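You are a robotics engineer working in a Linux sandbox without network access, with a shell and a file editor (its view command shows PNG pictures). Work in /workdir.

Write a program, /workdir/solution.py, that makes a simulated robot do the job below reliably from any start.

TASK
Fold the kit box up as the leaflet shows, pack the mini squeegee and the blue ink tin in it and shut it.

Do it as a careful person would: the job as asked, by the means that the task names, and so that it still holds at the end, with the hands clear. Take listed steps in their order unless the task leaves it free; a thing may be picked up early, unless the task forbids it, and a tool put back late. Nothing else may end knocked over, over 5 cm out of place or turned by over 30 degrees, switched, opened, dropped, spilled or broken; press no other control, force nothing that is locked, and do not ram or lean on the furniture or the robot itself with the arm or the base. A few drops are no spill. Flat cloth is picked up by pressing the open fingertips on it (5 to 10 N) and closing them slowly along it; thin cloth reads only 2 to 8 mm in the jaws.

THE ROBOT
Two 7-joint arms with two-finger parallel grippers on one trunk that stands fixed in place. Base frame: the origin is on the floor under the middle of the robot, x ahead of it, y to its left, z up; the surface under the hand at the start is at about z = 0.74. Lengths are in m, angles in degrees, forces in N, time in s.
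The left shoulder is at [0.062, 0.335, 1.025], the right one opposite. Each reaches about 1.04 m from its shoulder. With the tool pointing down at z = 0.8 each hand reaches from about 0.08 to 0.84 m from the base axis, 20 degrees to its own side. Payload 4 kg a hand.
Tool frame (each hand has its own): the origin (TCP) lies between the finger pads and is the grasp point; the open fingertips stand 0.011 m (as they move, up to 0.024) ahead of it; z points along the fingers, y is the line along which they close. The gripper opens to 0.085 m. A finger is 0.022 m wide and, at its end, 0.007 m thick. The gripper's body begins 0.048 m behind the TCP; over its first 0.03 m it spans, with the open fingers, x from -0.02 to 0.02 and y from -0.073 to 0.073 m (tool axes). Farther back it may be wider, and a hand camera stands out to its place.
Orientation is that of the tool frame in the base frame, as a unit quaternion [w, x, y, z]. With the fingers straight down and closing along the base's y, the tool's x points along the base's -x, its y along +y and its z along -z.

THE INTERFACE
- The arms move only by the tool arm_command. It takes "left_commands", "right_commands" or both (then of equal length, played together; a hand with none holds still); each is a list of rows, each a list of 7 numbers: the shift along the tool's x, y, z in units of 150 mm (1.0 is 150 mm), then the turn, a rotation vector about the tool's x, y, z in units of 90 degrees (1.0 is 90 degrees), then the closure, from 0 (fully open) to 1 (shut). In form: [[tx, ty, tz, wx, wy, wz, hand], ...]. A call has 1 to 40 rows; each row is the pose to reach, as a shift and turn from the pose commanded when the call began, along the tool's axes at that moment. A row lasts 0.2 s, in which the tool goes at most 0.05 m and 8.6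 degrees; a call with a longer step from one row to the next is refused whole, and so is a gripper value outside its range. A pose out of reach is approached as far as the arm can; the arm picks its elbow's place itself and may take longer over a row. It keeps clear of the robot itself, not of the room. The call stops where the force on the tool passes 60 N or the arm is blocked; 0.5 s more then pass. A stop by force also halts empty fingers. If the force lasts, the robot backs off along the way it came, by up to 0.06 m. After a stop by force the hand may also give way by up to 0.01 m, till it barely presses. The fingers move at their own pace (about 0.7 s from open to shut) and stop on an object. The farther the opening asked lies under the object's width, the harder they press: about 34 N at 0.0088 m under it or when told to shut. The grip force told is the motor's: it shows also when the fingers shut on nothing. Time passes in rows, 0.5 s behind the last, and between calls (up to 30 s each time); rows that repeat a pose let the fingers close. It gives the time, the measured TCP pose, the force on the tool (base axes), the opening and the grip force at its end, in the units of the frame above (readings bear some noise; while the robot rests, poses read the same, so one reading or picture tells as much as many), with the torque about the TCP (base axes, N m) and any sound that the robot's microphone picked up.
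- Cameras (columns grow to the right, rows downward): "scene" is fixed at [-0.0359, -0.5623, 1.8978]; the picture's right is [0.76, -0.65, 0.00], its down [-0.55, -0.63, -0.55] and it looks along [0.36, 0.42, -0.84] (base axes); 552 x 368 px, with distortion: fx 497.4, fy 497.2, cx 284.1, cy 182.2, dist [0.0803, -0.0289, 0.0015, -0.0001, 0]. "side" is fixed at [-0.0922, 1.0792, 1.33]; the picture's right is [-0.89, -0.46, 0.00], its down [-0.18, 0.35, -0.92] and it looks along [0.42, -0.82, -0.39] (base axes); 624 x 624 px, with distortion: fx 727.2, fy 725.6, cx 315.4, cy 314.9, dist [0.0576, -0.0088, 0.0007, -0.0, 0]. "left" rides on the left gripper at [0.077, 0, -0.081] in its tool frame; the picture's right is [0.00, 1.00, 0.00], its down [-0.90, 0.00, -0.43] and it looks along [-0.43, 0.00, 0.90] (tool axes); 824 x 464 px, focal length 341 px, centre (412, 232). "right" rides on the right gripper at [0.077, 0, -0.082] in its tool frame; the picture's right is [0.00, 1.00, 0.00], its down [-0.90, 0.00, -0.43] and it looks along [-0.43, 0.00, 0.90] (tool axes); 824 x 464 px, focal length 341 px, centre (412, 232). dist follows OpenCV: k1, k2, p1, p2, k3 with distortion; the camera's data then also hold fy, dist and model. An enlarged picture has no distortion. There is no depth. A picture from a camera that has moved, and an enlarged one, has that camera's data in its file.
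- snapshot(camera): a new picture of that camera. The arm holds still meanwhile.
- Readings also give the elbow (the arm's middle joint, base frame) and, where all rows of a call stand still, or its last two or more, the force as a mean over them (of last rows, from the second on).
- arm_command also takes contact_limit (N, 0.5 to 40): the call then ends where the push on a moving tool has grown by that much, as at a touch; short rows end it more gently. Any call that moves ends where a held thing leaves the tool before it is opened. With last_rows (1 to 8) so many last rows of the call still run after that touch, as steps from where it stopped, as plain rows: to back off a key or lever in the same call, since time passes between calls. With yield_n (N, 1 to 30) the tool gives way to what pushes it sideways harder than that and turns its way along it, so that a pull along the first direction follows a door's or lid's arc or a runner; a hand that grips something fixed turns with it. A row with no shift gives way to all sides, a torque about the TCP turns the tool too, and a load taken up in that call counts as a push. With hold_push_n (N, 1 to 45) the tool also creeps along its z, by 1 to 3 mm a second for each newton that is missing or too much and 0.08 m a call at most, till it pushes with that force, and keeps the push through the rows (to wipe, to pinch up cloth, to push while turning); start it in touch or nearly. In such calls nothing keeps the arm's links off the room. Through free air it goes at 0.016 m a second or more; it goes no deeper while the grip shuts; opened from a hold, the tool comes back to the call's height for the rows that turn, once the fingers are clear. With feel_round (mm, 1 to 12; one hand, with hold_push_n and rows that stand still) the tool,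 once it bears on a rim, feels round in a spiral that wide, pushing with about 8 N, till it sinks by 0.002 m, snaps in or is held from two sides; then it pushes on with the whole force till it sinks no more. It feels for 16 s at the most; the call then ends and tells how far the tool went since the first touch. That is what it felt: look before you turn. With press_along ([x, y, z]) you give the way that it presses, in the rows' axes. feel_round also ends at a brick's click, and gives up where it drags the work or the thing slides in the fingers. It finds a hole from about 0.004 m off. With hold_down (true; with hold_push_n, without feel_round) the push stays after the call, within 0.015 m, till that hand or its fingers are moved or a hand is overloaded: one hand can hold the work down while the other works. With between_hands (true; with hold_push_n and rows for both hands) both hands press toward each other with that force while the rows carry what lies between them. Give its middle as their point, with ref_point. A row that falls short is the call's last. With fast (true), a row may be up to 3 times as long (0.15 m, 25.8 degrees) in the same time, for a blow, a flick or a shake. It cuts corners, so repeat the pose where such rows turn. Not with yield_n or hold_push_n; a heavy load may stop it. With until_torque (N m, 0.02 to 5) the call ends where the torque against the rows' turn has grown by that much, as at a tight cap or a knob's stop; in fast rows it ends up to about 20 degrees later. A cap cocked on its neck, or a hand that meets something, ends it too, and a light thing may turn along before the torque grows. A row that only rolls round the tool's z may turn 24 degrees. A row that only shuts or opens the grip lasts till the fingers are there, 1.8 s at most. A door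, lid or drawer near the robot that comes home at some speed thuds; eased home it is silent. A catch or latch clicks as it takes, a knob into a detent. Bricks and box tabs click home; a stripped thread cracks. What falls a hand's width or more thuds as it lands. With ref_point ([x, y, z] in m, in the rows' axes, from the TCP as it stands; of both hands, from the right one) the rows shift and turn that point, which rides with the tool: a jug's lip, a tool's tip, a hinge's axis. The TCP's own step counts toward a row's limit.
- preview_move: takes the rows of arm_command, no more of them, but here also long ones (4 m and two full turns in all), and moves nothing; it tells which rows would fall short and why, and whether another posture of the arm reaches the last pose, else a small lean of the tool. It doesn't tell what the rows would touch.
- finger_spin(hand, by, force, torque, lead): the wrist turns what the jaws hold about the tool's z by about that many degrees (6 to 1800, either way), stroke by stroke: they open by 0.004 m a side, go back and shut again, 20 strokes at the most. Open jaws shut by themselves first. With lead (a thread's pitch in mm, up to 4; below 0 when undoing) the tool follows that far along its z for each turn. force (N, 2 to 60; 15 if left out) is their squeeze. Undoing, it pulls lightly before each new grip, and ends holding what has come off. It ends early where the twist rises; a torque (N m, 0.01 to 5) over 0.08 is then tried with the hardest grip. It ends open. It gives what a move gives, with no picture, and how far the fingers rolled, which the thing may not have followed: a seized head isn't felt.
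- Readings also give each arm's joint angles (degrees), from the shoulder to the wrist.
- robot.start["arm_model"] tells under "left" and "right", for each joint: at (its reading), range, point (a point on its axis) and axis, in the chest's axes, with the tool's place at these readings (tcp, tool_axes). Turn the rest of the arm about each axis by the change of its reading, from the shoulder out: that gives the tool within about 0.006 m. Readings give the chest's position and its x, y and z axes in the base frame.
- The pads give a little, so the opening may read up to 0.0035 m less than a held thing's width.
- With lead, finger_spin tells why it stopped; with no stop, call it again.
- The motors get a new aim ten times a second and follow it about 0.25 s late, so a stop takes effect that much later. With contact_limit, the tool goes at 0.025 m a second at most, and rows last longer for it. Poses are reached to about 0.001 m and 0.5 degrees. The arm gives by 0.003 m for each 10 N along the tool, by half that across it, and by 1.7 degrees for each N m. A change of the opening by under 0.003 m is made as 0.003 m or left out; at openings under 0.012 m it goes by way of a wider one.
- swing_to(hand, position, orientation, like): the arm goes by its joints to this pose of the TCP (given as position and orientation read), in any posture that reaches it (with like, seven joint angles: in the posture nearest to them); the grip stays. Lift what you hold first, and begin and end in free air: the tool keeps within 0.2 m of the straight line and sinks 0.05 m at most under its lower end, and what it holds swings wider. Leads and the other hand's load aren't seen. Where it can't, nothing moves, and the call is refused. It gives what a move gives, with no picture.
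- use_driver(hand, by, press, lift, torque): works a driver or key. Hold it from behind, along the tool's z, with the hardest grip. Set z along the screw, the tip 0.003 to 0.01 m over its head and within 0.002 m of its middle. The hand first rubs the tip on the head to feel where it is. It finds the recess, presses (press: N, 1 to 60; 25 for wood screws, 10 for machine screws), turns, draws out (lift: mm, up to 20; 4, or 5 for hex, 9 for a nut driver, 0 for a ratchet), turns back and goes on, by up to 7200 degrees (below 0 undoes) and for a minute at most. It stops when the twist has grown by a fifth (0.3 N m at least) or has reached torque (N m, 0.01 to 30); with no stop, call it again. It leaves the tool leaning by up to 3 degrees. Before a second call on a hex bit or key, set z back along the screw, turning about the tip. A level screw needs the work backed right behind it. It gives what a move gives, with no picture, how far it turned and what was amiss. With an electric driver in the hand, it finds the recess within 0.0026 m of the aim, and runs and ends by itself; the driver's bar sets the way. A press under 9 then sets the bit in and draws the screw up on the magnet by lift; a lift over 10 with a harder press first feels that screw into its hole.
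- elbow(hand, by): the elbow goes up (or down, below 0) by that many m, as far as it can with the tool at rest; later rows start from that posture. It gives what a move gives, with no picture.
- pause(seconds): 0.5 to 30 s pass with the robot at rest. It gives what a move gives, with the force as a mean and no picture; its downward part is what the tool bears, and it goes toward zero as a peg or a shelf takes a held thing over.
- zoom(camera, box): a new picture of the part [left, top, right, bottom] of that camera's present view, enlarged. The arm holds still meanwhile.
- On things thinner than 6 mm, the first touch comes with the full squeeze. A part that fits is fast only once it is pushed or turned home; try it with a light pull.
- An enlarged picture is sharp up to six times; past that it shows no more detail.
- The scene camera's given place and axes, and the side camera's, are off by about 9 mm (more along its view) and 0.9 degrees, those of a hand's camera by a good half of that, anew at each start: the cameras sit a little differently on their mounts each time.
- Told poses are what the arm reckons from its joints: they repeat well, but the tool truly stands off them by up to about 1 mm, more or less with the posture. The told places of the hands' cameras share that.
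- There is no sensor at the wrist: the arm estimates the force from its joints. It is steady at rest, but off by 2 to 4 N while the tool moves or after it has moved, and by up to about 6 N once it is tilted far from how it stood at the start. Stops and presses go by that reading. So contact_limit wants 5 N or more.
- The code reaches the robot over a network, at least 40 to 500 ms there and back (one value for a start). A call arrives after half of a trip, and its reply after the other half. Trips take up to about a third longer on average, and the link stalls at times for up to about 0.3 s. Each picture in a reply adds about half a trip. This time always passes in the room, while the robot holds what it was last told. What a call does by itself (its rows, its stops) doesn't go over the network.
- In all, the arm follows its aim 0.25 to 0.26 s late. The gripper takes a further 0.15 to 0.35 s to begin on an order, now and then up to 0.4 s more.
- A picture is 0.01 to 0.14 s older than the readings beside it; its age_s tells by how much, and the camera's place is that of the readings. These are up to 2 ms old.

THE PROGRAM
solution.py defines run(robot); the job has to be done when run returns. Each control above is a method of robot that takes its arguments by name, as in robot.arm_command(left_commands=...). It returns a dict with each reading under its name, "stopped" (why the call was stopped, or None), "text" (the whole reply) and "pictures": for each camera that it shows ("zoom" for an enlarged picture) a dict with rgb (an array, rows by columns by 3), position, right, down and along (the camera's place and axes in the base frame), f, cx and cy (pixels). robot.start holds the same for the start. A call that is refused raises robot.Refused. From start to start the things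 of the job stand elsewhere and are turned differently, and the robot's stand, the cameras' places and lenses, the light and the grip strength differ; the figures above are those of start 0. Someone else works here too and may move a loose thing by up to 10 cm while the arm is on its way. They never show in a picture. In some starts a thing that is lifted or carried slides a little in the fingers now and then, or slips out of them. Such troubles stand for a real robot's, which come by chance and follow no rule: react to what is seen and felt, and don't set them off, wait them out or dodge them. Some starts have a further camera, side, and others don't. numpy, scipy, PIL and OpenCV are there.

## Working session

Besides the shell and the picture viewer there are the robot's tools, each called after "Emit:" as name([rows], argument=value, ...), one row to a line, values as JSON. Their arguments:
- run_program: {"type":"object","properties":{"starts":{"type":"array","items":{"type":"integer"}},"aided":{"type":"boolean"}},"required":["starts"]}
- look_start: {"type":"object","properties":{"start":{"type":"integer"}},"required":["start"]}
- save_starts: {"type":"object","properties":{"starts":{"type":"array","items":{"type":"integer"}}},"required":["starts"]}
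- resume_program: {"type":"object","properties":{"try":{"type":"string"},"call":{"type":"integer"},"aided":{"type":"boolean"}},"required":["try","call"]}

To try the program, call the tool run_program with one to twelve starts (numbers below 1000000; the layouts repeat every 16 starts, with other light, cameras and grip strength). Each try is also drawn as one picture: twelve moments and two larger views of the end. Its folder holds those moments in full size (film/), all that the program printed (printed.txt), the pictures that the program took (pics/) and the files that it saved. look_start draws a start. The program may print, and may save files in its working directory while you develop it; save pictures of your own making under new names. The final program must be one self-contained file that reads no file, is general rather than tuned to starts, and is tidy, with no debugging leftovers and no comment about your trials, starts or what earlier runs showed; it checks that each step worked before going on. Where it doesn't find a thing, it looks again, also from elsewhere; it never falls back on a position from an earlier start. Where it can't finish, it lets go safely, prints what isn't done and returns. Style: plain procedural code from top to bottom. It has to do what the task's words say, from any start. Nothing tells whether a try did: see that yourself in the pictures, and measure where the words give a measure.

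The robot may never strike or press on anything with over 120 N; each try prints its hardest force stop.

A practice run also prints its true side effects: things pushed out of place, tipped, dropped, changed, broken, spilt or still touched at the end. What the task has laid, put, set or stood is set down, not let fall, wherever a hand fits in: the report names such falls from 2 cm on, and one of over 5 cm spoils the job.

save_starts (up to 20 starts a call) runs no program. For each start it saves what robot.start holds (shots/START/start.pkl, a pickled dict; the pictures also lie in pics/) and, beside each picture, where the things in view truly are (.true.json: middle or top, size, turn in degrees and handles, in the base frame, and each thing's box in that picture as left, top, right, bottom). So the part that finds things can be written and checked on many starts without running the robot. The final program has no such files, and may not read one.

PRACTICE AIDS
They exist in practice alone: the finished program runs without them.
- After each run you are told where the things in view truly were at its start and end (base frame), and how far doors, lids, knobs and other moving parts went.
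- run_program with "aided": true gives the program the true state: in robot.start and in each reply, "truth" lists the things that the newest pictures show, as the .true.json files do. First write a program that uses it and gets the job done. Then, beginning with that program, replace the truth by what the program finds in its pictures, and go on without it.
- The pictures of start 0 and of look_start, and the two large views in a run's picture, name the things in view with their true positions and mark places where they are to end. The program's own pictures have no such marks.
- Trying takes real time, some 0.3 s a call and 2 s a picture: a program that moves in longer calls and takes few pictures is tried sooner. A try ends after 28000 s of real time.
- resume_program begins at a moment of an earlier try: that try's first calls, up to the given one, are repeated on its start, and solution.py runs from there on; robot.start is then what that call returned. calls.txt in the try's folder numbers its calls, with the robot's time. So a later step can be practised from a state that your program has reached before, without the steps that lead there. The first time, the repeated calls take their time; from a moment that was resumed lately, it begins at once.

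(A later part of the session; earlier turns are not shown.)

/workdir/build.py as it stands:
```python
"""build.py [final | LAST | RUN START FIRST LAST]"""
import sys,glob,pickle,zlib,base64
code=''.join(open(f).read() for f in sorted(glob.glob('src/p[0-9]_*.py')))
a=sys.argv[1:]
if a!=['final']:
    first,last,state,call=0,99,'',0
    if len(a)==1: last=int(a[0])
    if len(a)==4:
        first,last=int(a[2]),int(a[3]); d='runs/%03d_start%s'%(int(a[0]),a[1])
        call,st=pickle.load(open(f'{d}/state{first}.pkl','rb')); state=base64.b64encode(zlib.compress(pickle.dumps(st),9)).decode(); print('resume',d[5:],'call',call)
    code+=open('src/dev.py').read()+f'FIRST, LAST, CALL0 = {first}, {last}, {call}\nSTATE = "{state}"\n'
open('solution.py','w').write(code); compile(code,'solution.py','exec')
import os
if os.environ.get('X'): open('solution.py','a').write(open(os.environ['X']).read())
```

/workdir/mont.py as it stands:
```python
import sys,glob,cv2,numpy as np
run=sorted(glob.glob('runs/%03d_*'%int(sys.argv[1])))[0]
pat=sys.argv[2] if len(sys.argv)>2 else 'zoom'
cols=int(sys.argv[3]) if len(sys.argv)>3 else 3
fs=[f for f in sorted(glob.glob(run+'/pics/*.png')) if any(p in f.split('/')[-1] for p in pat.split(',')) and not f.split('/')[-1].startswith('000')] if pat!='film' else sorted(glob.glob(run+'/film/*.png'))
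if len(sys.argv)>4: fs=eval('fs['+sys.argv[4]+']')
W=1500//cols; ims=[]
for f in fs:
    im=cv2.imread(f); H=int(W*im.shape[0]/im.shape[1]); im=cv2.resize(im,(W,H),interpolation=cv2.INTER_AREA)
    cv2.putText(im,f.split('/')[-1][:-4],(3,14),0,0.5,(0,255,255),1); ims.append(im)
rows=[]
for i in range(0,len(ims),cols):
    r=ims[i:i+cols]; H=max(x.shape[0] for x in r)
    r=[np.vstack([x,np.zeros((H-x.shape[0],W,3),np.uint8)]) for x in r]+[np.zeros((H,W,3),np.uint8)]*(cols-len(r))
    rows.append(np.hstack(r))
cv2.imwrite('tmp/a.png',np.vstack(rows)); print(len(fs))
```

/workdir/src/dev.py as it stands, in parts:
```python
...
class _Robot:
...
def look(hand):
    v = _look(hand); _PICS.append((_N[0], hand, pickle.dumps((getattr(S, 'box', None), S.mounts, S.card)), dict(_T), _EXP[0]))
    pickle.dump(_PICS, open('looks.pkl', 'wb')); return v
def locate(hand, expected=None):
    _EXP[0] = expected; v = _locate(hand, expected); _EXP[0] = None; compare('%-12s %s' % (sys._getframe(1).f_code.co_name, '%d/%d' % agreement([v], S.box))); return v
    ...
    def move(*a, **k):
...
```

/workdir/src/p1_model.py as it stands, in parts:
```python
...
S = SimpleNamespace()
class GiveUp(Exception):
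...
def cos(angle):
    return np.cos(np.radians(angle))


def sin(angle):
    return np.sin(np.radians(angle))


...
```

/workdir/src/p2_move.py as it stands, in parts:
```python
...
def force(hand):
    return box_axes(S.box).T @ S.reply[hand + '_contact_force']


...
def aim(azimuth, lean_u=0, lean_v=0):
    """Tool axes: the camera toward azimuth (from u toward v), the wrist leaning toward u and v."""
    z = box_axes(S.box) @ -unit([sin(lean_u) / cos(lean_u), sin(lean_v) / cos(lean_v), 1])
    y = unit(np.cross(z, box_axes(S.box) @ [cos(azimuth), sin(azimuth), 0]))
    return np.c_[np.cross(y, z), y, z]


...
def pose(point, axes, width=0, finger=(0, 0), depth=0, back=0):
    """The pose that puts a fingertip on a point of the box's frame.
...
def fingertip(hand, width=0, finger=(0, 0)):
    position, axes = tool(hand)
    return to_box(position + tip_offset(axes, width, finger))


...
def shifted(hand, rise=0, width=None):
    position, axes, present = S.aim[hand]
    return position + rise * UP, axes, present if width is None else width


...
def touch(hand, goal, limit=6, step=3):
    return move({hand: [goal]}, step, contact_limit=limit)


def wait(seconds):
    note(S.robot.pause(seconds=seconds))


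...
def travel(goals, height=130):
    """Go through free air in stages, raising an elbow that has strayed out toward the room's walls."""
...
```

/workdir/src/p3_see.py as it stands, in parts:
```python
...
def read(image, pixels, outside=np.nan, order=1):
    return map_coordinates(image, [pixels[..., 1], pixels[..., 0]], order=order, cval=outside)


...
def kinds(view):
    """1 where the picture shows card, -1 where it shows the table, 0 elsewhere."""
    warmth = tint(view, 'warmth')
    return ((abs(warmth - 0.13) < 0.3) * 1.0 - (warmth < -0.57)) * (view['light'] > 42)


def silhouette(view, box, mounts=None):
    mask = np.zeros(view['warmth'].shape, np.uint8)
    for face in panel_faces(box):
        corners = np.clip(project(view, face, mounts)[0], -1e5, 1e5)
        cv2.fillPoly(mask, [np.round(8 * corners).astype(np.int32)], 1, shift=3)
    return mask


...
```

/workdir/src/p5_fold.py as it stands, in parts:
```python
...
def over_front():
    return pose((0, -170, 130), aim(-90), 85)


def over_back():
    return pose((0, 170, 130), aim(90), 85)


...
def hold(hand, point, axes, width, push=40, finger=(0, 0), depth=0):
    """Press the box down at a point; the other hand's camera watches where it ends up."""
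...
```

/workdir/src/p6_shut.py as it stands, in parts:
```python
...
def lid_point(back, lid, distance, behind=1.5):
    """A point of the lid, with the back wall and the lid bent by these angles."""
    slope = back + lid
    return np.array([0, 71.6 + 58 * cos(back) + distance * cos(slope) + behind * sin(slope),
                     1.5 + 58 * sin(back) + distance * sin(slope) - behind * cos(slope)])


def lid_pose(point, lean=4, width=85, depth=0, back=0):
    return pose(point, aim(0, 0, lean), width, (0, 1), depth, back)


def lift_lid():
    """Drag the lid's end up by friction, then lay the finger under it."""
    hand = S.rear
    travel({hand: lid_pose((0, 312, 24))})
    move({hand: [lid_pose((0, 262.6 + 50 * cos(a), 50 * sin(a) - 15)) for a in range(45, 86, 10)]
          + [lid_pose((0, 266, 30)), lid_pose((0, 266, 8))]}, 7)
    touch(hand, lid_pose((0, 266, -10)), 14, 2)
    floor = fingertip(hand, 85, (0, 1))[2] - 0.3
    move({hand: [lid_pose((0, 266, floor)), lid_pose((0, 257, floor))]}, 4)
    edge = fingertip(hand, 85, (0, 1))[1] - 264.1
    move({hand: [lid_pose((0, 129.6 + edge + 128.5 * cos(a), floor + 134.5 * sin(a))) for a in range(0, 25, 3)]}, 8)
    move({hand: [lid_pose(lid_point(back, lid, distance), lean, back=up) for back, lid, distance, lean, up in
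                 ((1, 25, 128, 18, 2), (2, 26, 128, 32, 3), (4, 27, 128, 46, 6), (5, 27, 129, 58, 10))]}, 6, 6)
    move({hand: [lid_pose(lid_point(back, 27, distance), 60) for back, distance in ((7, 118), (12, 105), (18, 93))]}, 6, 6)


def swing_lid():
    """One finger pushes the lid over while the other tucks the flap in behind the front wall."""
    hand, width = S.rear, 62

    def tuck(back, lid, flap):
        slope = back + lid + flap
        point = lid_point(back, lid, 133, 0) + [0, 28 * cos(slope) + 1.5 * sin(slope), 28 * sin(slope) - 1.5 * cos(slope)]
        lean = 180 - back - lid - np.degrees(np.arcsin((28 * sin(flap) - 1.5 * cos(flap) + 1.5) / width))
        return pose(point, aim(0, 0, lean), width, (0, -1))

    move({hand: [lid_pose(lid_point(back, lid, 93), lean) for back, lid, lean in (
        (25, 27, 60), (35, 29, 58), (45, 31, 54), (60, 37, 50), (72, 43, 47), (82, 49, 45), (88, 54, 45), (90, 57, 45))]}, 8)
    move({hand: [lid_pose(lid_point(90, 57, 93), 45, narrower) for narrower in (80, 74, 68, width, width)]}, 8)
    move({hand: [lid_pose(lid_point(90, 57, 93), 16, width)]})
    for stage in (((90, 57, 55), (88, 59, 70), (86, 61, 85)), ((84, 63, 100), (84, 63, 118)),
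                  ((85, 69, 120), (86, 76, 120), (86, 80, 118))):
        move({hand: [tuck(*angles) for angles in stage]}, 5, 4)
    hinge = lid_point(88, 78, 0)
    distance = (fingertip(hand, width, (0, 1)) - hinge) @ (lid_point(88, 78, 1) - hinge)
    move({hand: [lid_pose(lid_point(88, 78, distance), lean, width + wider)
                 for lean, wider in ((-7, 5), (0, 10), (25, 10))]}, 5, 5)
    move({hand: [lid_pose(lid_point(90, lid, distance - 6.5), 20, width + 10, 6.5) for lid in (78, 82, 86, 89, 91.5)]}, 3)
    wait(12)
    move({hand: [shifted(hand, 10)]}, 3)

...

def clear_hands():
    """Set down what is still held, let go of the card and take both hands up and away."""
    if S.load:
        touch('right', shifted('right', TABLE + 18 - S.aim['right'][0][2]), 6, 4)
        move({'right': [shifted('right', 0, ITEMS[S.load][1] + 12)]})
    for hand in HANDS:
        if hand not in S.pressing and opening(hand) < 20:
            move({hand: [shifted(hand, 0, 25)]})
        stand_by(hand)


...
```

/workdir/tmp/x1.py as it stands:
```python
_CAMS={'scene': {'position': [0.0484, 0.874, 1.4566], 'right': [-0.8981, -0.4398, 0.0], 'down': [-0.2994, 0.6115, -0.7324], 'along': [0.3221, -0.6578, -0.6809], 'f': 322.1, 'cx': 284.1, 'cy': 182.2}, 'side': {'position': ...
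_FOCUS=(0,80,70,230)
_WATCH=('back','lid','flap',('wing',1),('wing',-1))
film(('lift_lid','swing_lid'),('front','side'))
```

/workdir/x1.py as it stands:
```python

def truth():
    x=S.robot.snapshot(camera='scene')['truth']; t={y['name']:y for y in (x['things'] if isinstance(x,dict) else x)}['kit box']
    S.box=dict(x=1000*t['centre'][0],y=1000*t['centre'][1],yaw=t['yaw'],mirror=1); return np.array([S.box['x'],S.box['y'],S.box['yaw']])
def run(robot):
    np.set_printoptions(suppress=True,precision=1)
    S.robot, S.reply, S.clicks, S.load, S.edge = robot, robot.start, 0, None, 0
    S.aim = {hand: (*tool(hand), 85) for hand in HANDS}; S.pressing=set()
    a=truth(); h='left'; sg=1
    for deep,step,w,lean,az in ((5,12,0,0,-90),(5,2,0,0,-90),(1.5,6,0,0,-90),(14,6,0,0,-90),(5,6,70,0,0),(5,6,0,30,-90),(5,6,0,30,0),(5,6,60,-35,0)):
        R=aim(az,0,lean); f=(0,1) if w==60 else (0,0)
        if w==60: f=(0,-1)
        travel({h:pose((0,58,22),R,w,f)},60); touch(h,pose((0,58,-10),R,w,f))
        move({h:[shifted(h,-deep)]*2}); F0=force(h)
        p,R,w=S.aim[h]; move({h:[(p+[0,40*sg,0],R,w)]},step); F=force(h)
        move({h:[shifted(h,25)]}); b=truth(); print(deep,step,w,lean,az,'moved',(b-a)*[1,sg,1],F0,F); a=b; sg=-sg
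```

```bash
cd /workdir && python3 - <<'E'
s=open('src/p6_shut.py').read()
a=s.index('def lift_lid'); b=s.index('def clear_hands')
s=s[:a]+'''def lift_lid():
    """Drag the lid's end up by friction, then lay the finger under it."""
    hand = S.rear
    travel({hand: lid_pose((0, 312, 24))}, 200 if S.box.get('lid') else 130)
    move({hand: [lid_pose((0, 262.6 + 50 * cos(a), 50 * sin(a) - 15)) for a in range(45, 86, 10)]
          + [lid_pose((0, 266, 30)), lid_pose((0, 266, 8))]}, 7)
    touch(hand, lid_pose((0, 266, -10)), 14, 2)
    floor = fingertip(hand, 85, (0, 1))[2] - 0.3
    move({hand: [lid_pose((0, 266, floor)), lid_pose((0, 256, floor))]}, 4)
    edge = fingertip(hand, 85, (0, 1))[1] - 264.1
    lag = np.clip((8.1 + edge) * 9 / max(force(hand)[1], 1), 6, 11)
    move({hand: [lid_pose((0, 129.6 + edge + (134.5 - lag) * cos(a), floor + 134.5 * sin(a))) for a in range(0, 25, 3)]}, 8)
    move({hand: [lid_pose(lid_point(back, lid, distance), lean, back=up) for back, lid, distance, lean, up in
                 ((1, 25, 128, 18, 2), (2, 26, 128, 32, 3), (4, 27, 128, 46, 6), (5, 27, 129, 58, 10))]}, 6, 6)
    move({hand: [lid_pose(lid_point(back, 27, distance), 60) for back, distance in ((7, 118), (12, 110))]}, 6, 6)
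    S.box.update({'back': 18, 'lid': 27})


def swing_lid():
    """One finger pushes the lid over while the other passes the flap and tucks it in."""
    hand, width = S.rear, 62

    def tuck(back, lid, flap):
        slope = back + lid + flap
        point = lid_point(back, lid, 133, 0) + [0, 28 * cos(slope) + 1.5 * sin(slope), 28 * sin(slope) - 1.5 * cos(slope)]
        lean = 180 - back - lid - np.degrees(np.arcsin((28 * sin(flap) - 1.5 * cos(flap) + 1.5) / width))
        return pose(point, aim(0, 0, lean), width, (0, -1))

    backs = np.linspace(S.box['back'], 90, 9)
    lids = np.maximum(np.interp(backs, [25, 45, 90], [27, 31, 57]), min(S.box['lid'], 57))
    move({hand: [lid_pose(lid_point(back, lid, 109), 60) for back, lid in zip(backs, lids)]}, 8)
    move({hand: [lid_pose(lid_point(90, 57, 93), 50, narrower) for narrower in (85, 80, 74, 68, width, width)]}, 8)
    move({hand: [lid_pose(lid_point(90, 57, 93), 16, width)]})
    for stage in (((90, 57, 55), (88, 59, 70), (86, 61, 85)), ((84, 63, 100), (84, 63, 118)),
                  ((85, 69, 120), (86, 76, 120), (86, 80, 118))):
        move({hand: [tuck(*angles) for angles in stage]}, 5, 4)
    hinge = lid_point(88, 78, 0)
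    distance = (fingertip(hand, width, (0, 1)) - hinge) @ (lid_point(88, 78, 1) - hinge)
    move({hand: [lid_pose(lid_point(88, 78, distance), lean, width + wider)
                 for lean, wider in ((-7, 5), (0, 10), (25, 10))]}, 5, 5)
    move({hand: [lid_pose(lid_point(90, lid, distance - 6.5), 20, width + 10, 6.5) for lid in (78, 82, 86, 89, 92)]}, 3)
    wait(12)
    move({hand: [shifted(hand, 10)]}, 3)
    move({hand: [shifted(hand, 190)]}, 20)


def inspect_lid():
    """From the side, with both hands off the box, find how the back wall, lid and flap stand."""
    travel({S.rear: pose((-130, 20, 230), aim(180, -10), 85)}, 250)
    travel({S.front: pose((0, -260, 130), aim(-90), 85)})
    wait(5)
    view = look(S.rear)
    kind = kinds(view)
    stances = [{'back': 90, 'lid': 90, 'flap': 88}] + [
        {'back': back, 'lid': lid, 'flap': flap}
        for back in range(0, 91, 10) for lid in range(0, 81, 10) for flap in (-20, 20, 60)]
    S.box.update(max(stances, key=lambda stance: kind[silhouette(view, {**S.box, **stance}) > 0].sum()))
    locate(S.rear)


def shut_lid():
    travel({S.front: over_front(), S.rear: over_back()})
    for _ in range(4):
        hold(S.front, (58, -70, 60), aim(0, 0, -72), 0, 35, (0, -1), 6.5)
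        if S.box.get('back', 0) + S.box.get('lid', 0) < 30:
            lift_lid()
        else:
            travel({S.rear: lid_pose(lid_point(S.box['back'], S.box['lid'], 109) + [0, 110, 0], 60)}, 250)
        swing_lid()
        inspect_lid()
        if S.box['back'] + S.box['lid'] > 174:
            return
    raise GiveUp('the lid does not stay shut')


'''+s[b:]
open('src/p6_shut.py','w').write(s)
E
X=tmp/x1.py python3 build.py 37 4 7 7
```

```text
resume 037_start4 call 287
```

Emit:
resume_program(try="037_start4", call=287, aided=true)

```text
start 4: the program ran to its end; ended at 797 s after 69 calls; force stops 0; side effects: none; picture: runs/039_start4/film.png
truly, at the start (base frame, m): kit box middle [0.39, 0.287, 0.741], turned 28.0 degrees; mini squeegee middle [0.497, 0.011, 0.748], turned 145.0 degrees; kit box inside top [0.389, 0.288, 0.743], turned 28.0 degrees; blue ink tin middle [0.28, -0.041, 0.748], turned 1.0 degrees; kit box right back ear middle [0.447, 0.427, 0.741], turned to 0.0 degrees (shut 90.0, open 0.0); kit box right lid wing middle [0.388, 0.512, 0.741], turned to 0.0 degrees (shut 90.0, open 0.0); kit box right side middle [0.492, 0.341, 0.741], turned to -0.0 degrees (shut 90.0, open 0.0); kit box back wall middle [0.343, 0.376, 0.741], turned to -0.0 degrees (shut 90.0, open 0.0); kit box lid middle [0.298, 0.46, 0.741], turned to -0.0 degrees (shut 90.0, open 0.0); kit box lid flap middle [0.256, 0.54, 0.741], turned to 0.0 degrees (shut 90.0, open 0.0); kit box right front ear middle [0.538, 0.255, 0.741], turned to -0.0 degrees (shut 90.0, open 0.0); lid middle [0.83, -0.3, 0.821], turned -85.0 degrees; kit box left lid wing middle [0.205, 0.414, 0.741], turned to 0.0 degrees (shut 90.0, open 0.0); kit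 box left back ear middle [0.243, 0.319, 0.741], turned to 0.0 degrees (shut 90.0, open 0.0); kit box front wall middle [0.437, 0.198, 0.741], turned to -0.0 degrees (shut 90.0, open 0.0); box leaflet middle [0.786, 0.313, 0.873], turned -84.0 degrees
truly, at the end (base frame, m): kit box middle [0.488, 0.016, 0.741], turned 2.0 degrees; mini squeegee middle [0.489, 0.049, 0.751], turned -178.0 degrees; blue ink tin middle [0.489, -0.005, 0.751], turned 34.0 degrees; box leaflet middle [0.786, 0.313, 0.873], turned -84.0 degrees; kit box back wall middle [0.485, 0.089, 0.771], turned to 87.9 degrees (shut 90.0, open 0.0); lid middle [0.83, -0.3, 0.821], turned -85.0 degrees; kit box right back ear middle [0.542, 0.087, 0.771], turned to 89.5 degrees (shut 90.0, open 0.0); kit box left back ear middle [0.428, 0.082, 0.771], turned to 89.5 degrees (shut 90.0, open 0.0); kit box wall top middle [0.491, -0.052, 0.8], turned to 84.9 degrees (shut 90.0, open 0.0); empty teal ink tub middle [0.83, -0.3, 0.781], turned -85.0 degrees; kit box front wall middle [0.491, -0.056, 0.771], turned to 89.5 degrees (shut 90.0, open 0.0); kit box inner wall middle [0.491, -0.049, 0.771], turned to 94.4 degrees (shut 90.0, open 0.0); kit box lid flap middle [0.49, -0.044, 0.771], turned to 86.2 degrees (shut 90.0, open 0.0); kit box lid middle [0.488, 0.023, 0.798], turned to 93.7 degrees (shut 90.0, open 0.0)
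truly, parts that move: kit box right back ear turns from 90 (shut) to 0 (open) degrees: 0 at the start, 0 to 90 on the way, 89.5 at the end; kit box right lid wing turns from 90 (shut) to 0 (open) degrees: 0 at the start, 0 to 99.7 on the way, 98.8 at the end; kit box right side turns from 90 (shut) to 0 (open) degrees: -0 at the start, -0 to 89.9 on the way, 89.9 at the end; kit box back wall turns from 90 (shut) to 0 (open) degrees: -0 at the start, -0 to 90.4 on the way, 87.9 at the end; kit box lid turns from 90 (shut) to 0 (open) degrees: -0 at the start, -0 to 93.8 on the way, 93.7 at the end; kit box lid flap turns from 90 (shut) to 0 (open) degrees: 0 at the start, 0 to 116.4 on the way, 86.2 at the end; kit box right front ear turns from 90 (shut) to 0 (open) degrees: -0 at the start, -0 to 90 on the way, 89.6 at the end; kit box left lid wing turns from 90 (shut) to 0 (open) degrees: 0 at the start, 0 to 99.5 on the way, 98.6 at the end
The box is folded, packed and shut.
```

```bash
cd /workdir && cat runs/039_start4/log.txt | cut -c1-200; cut -c1-130 runs/039_start4/moves.txt | tail -34; python3 mont.py 39 zoom 5
```

```text
287 t=672 STEP 7 shut_lid
292 t=685 hold         119/0 (488.1 14.8 1.0) err 0.4 0.7 -0.0 front=92/90 top=91/85 inner=90/95 flap=60/57 s-=91/? w-=100/100 e--=85/? e-+=84/86 s+=90/90 w+=101/100 e+-=83/90 e++=83/85
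296 t=692 hold         119/0 (488.2 14.9 1.1) err 0.5 0.6 -0.0 e--=85/90
300 t=700 lift_lid 1063 back=-0 lid=-0 flap=83 w-=99 w+=100
304 t=704 lift_lid 1067 back=-0 lid=-0 flap=93 w-=99 w+=100
307 t=708 lift_lid 1070 back=2 lid=22 flap=70 w-=99 w+=100
310 t=712 lift_lid 1071 back=11 lid=18 flap=57 w-=99 w+=100
313 t=714 lift_lid 1073 back=16 lid=21 flap=57 w-=99 w+=100
316 t=723 swing_lid 1089 lid=58 flap=56 w-=99 w+=100
319 t=726 swing_lid 1090 back=90 lid=57 flap=56 w-=99 w+=100
322 t=729 swing_lid 1091 back=90 lid=56 flap=56 w-=99 w+=100
325 t=731 swing_lid 1094 back=84 lid=63 flap=78 w-=99 w+=100
328 t=734 swing_lid 1094 back=84 lid=62 flap=113 w-=99 w+=100
331 t=736 swing_lid 1094 back=86 lid=78 flap=116 w-=99 w+=99
334 t=740 swing_lid 1097 back=87 lid=81 flap=95 w-=99 w+=99
337 t=743 swing_lid 1099 back=88 lid=94 flap=86 w-=99 w+=99
341 t=758 swing_lid 1101 back=88 lid=94 flap=86 w-=99 w+=99
344 t=762 swing_lid 1102 lid=94 flap=86 w-=99 w+=99
352 t=782 inspect_lid  279/0 (489.2 15.6 2.4) err 1.2 -0.8 0.0 top=87/85 back=87/88 lid=92/94 flap=88/86 s-=84/90 e-+=82/90 e++=81/90
356 t=797 END clicks 2
288 676.1 travel:303 shut_lid:1120 right [   0.1 -106.   154.2] [ 0.3 -0.1  0.5] 84.7 [ 41  33  18  91 -12  57 -30] 
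289 679.0 travel:303 shut_lid:1120 left [  0.2 169.  139.1] [ 0.1 -0.9 -0.3] 85.1 [ 42  32  34 101 -22  54 -89] 
289 679.0 travel:303 shut_lid:1120 right [   0.6 -170.6  139.6] [1.  0.3 0.1] 84.7 [ 46  35  38  98 -25  56 -88] 
290 682.5 travel:303 hold:793 shut_lid:1122 right [  36.4 -120.8  153.9] [ 1.1 -0.3 -0.6] 0.0 [  4  39   4 100 -58  60   6] 
291 685.0 travel:303 hold:793 shut_lid:1122 right [ 58.5 -90.8 143.2] [ 1.7 -0.1  0.4] 0.0 [-12  57 -12  96 -70  69  59] 
293 687.5 travel:303 hold:795 shut_lid:1122 right [ 58.5 -90.5  90.6] [ 2.2 -0.2  0. ] 0.0 [-12  64 -11  94 -71  68  64] 
294 690.1 touch:249 hold:796 shut_lid:1122 right [ 58.4 -90.6  73. ] [ 0.4 -0.6  2.3] 0.0 [-12  66 -11  93 -71  67  66] stopped in
295 691.9 press_down:312 hold:798 shut_lid:1122 right [ 58.5 -90.1  70. ] [-3.6 -5.5 32.6] 0.0 [-12  68 -12  92 -71  69  67] 
297 696.3 travel:303 lift_lid:1062 shut_lid:1124 left [ -0.4 269.6  36.6] [-0.6 -1.5 -0.7] 85.1 [  7  38   6 110 -15  32  10] 
298 700.2 lift_lid:1063 shut_lid:1124 left [ -0.5 223.6  21.2] [-0.4  0.6  1.5] 85.1 [ 13  41   6 110 -16  30   4] 
301 702.9 touch:249 lift_lid:1065 shut_lid:1124 left [ -1.  223.6  13.7] [-0.7  0.6  1.7] 85.6 [ 13  42   6 110 -16  29   4] stopp
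302 704.4 lift_lid:1067 shut_lid:1124 left [ -0.2 221.1  13.8] [-1.7 10.3  2.9] 85.6 [ 14  42   6 110 -16  29   3] 
305 707.7 lift_lid:1070 shut_lid:1124 left [ -1.2 210.   67.7] [-1.2  9.2  3.5] 85.6 [ 17  36   8 108 -14  37  -1] 
308 711.5 lift_lid:1071 shut_lid:1124 left [  0.5 216.9 109.5] [ 1.2  0.7 -2.5] 85.1 [-38  53 -26 105 -43  55  52] 
311 713.8 lift_lid:1073 shut_lid:1124 left [ -0.2 202.6 123.1] [ 1.3  1.1 -3. ] 85.1 [-38  53 -27 106 -45  55  52] 
314 723.4 swing_lid:1089 shut_lid:1127 left [  0.2 -31.4 162.3] [ 1.3  0.2 -1.4] 85.1 [-15  51 -40 109 -66  32  48] 
317 726.3 swing_lid:1090 shut_lid:1127 left [ -0.  -11.4 146.8] [ 0.3 -0.  -1.3] 62.5 [ -9  44 -32 108 -58  33  36] 
320 728.6 swing_lid:1091 shut_lid:1127 left [  0.1 -29.6 137.8] [0.9 1.9 0.9] 62.5 [ 36  36   9  91 -26  48 -14] 
323 731.3 swing_lid:1094 shut_lid:1127 left [  0.1 -22.2 126.3] [-0.3 -2.7  1.3] 62.7 [ 45  40  15  85 -17  55 -24] 
326 733.5 swing_lid:1094 shut_lid:1127 left [ -0.1  -5.3 119.5] [-0.  -1.3  4.2] 62.7 [ 41  38  13  90 -19  50 -20] 
329 736.5 swing_lid:1094 shut_lid:1127 left [  0.4 -21.1  89.1] [ 0.9 -2.6  3.5] 63.1 [ 54  50  22  73  -8  66 -36] 
332 739.6 swing_lid:1097 shut_lid:1127 left [ -0.3 -14.2 105.3] [ 2.4  1.  -0.8] 71.9 [ 22  38  -4 100 -35  36   2] 
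335 742.7 swing_lid:1099 shut_lid:1127 left [  0.  -20.3  87.8] [-0.1 -1.3 -0.1] 71.9 [ 28  40   0  97 -31  37  -5] 
339 757.6 swing_lid:1101 shut_lid:1127 left [  0.3 -20.2  97.7] [ 0.   0.4 -1.2] 71.9 [ 28  39   1  97 -30  38  -6] 
342 761.8 swing_lid:1102 shut_lid:1127 left [  0.5 -19.  287.7] [ 1.3  0.3 -1.8] 71.9 [ 32  26   7  81 -23  66 -19] 
345 766.0 travel:303 inspect_lid:1107 shut_lid:1128 left [-65.2   1.1 281.3] [ 1.8 -0.2  1.2] 84.7 [ 30  18 -10  91  -2  61  50] 
346 769.5 travel:303 inspect_lid:1107 shut_lid:1128 left [-130.8   21.5  240.2] [ 0.9 -0.4 -0.6] 85.1 [ 31  16 -24 103  17  57 116
347 770.4 travel:298 inspect_lid:1108 shut_lid:1128 right [ 58.  -89.9  78.6] [ 2.3 -0.4 -0.9] 0.0 [-12  66 -12  94 -71  67  65] 
348 774.1 travel:303 inspect_lid:1108 shut_lid:1128 right [  22.4 -195.   154.6] [ 1.3  1.  -0.6] 85.1 [ 12  32  16 101 -43  58 -2
349 776.7 travel:303 inspect_lid:1108 shut_lid:1128 right [  -0.5 -260.1  140.3] [0.1 0.3 1. ] 85.1 [ 37  32  38 103 -24  53 -77] 
353 788.3 travel:303 stand_by:317 clear_hands:1142 left [-79.  170.7 235.4] [-0.1 -1.8 -1.1] 84.7 [ 21  10  -5 110   4  54  51] 
354 791.9 travel:303 stand_by:317 clear_hands:1142 left [-22.5 329.6 230.8] [0.8 0.4 0.4] 84.7 [ 14  15  20 105  -7  59 -19] 
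355 794.4 travel:303 stand_by:317 clear_hands:1142 left [  9.3 420.8 228.3] [-0.7 -1.3  0.5] 84.7 [ 10  23  34  96 -14  66 -62] 
356 796.7 travel:303 stand_by:317 clear_hands:1142 right [ -29.1 -449.6  231.5] [ 0.9 -0.1 -0.2] 85.1 [ 16  24  43  96 -17  66 -58
15
```

View /workdir/tmp/a.png

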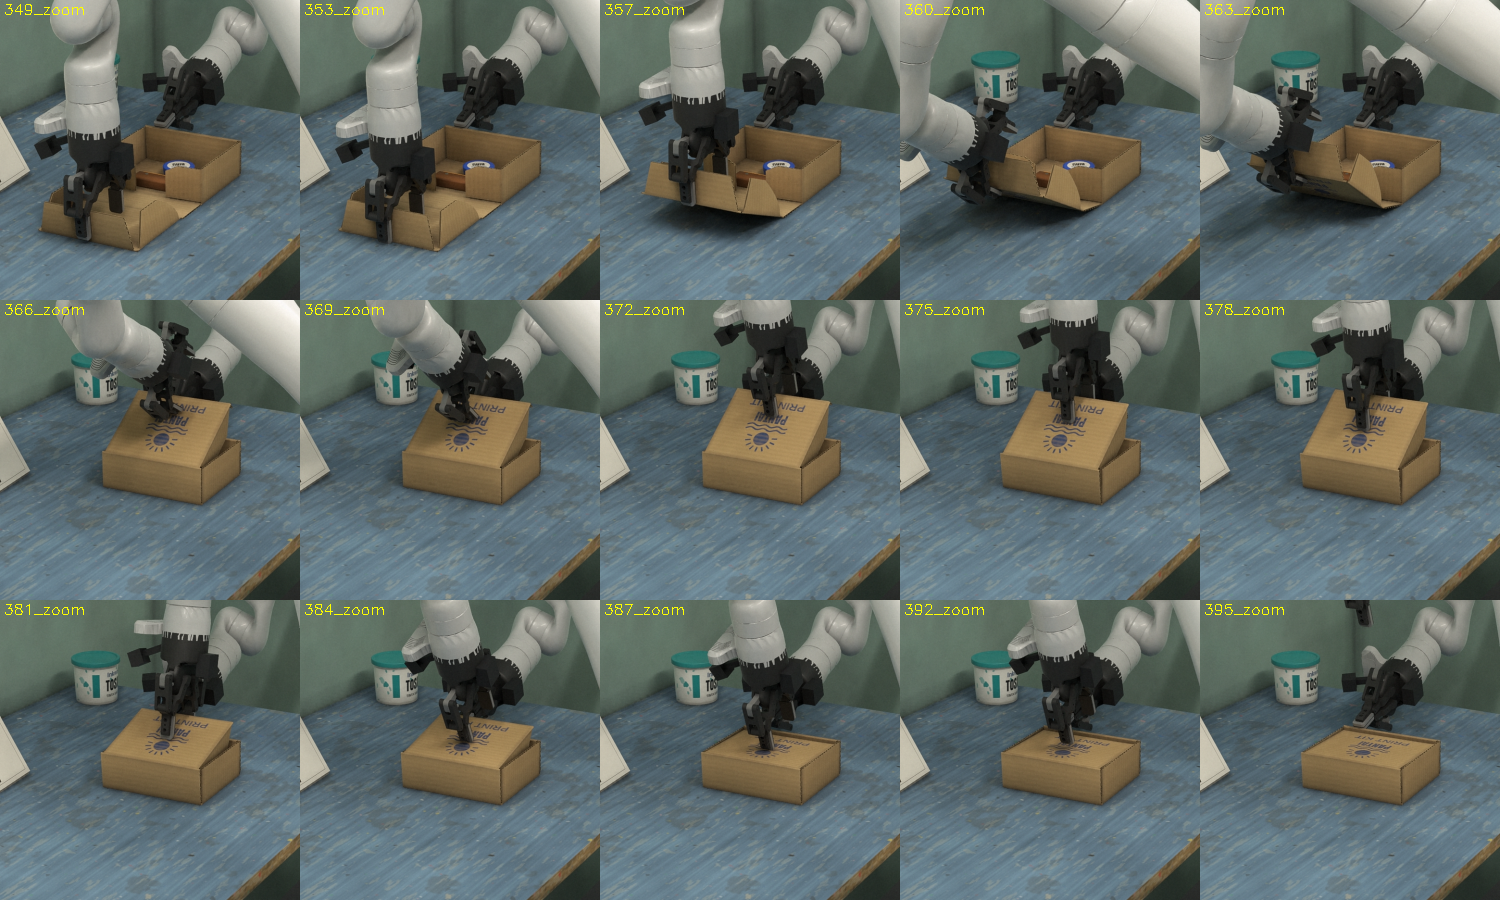

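```bash
cd /workdir && sed -i 's/hold(S.front, (58, -70, 60)/hold(S.front, (58, -68, 60)/; s/for lid in (78, 82, 86, 89, 92)/for lid in (78, 82, 86, 89, 91.5)/' src/p6_shut.py && python3 build.py 99
```

```text
(no output)
```

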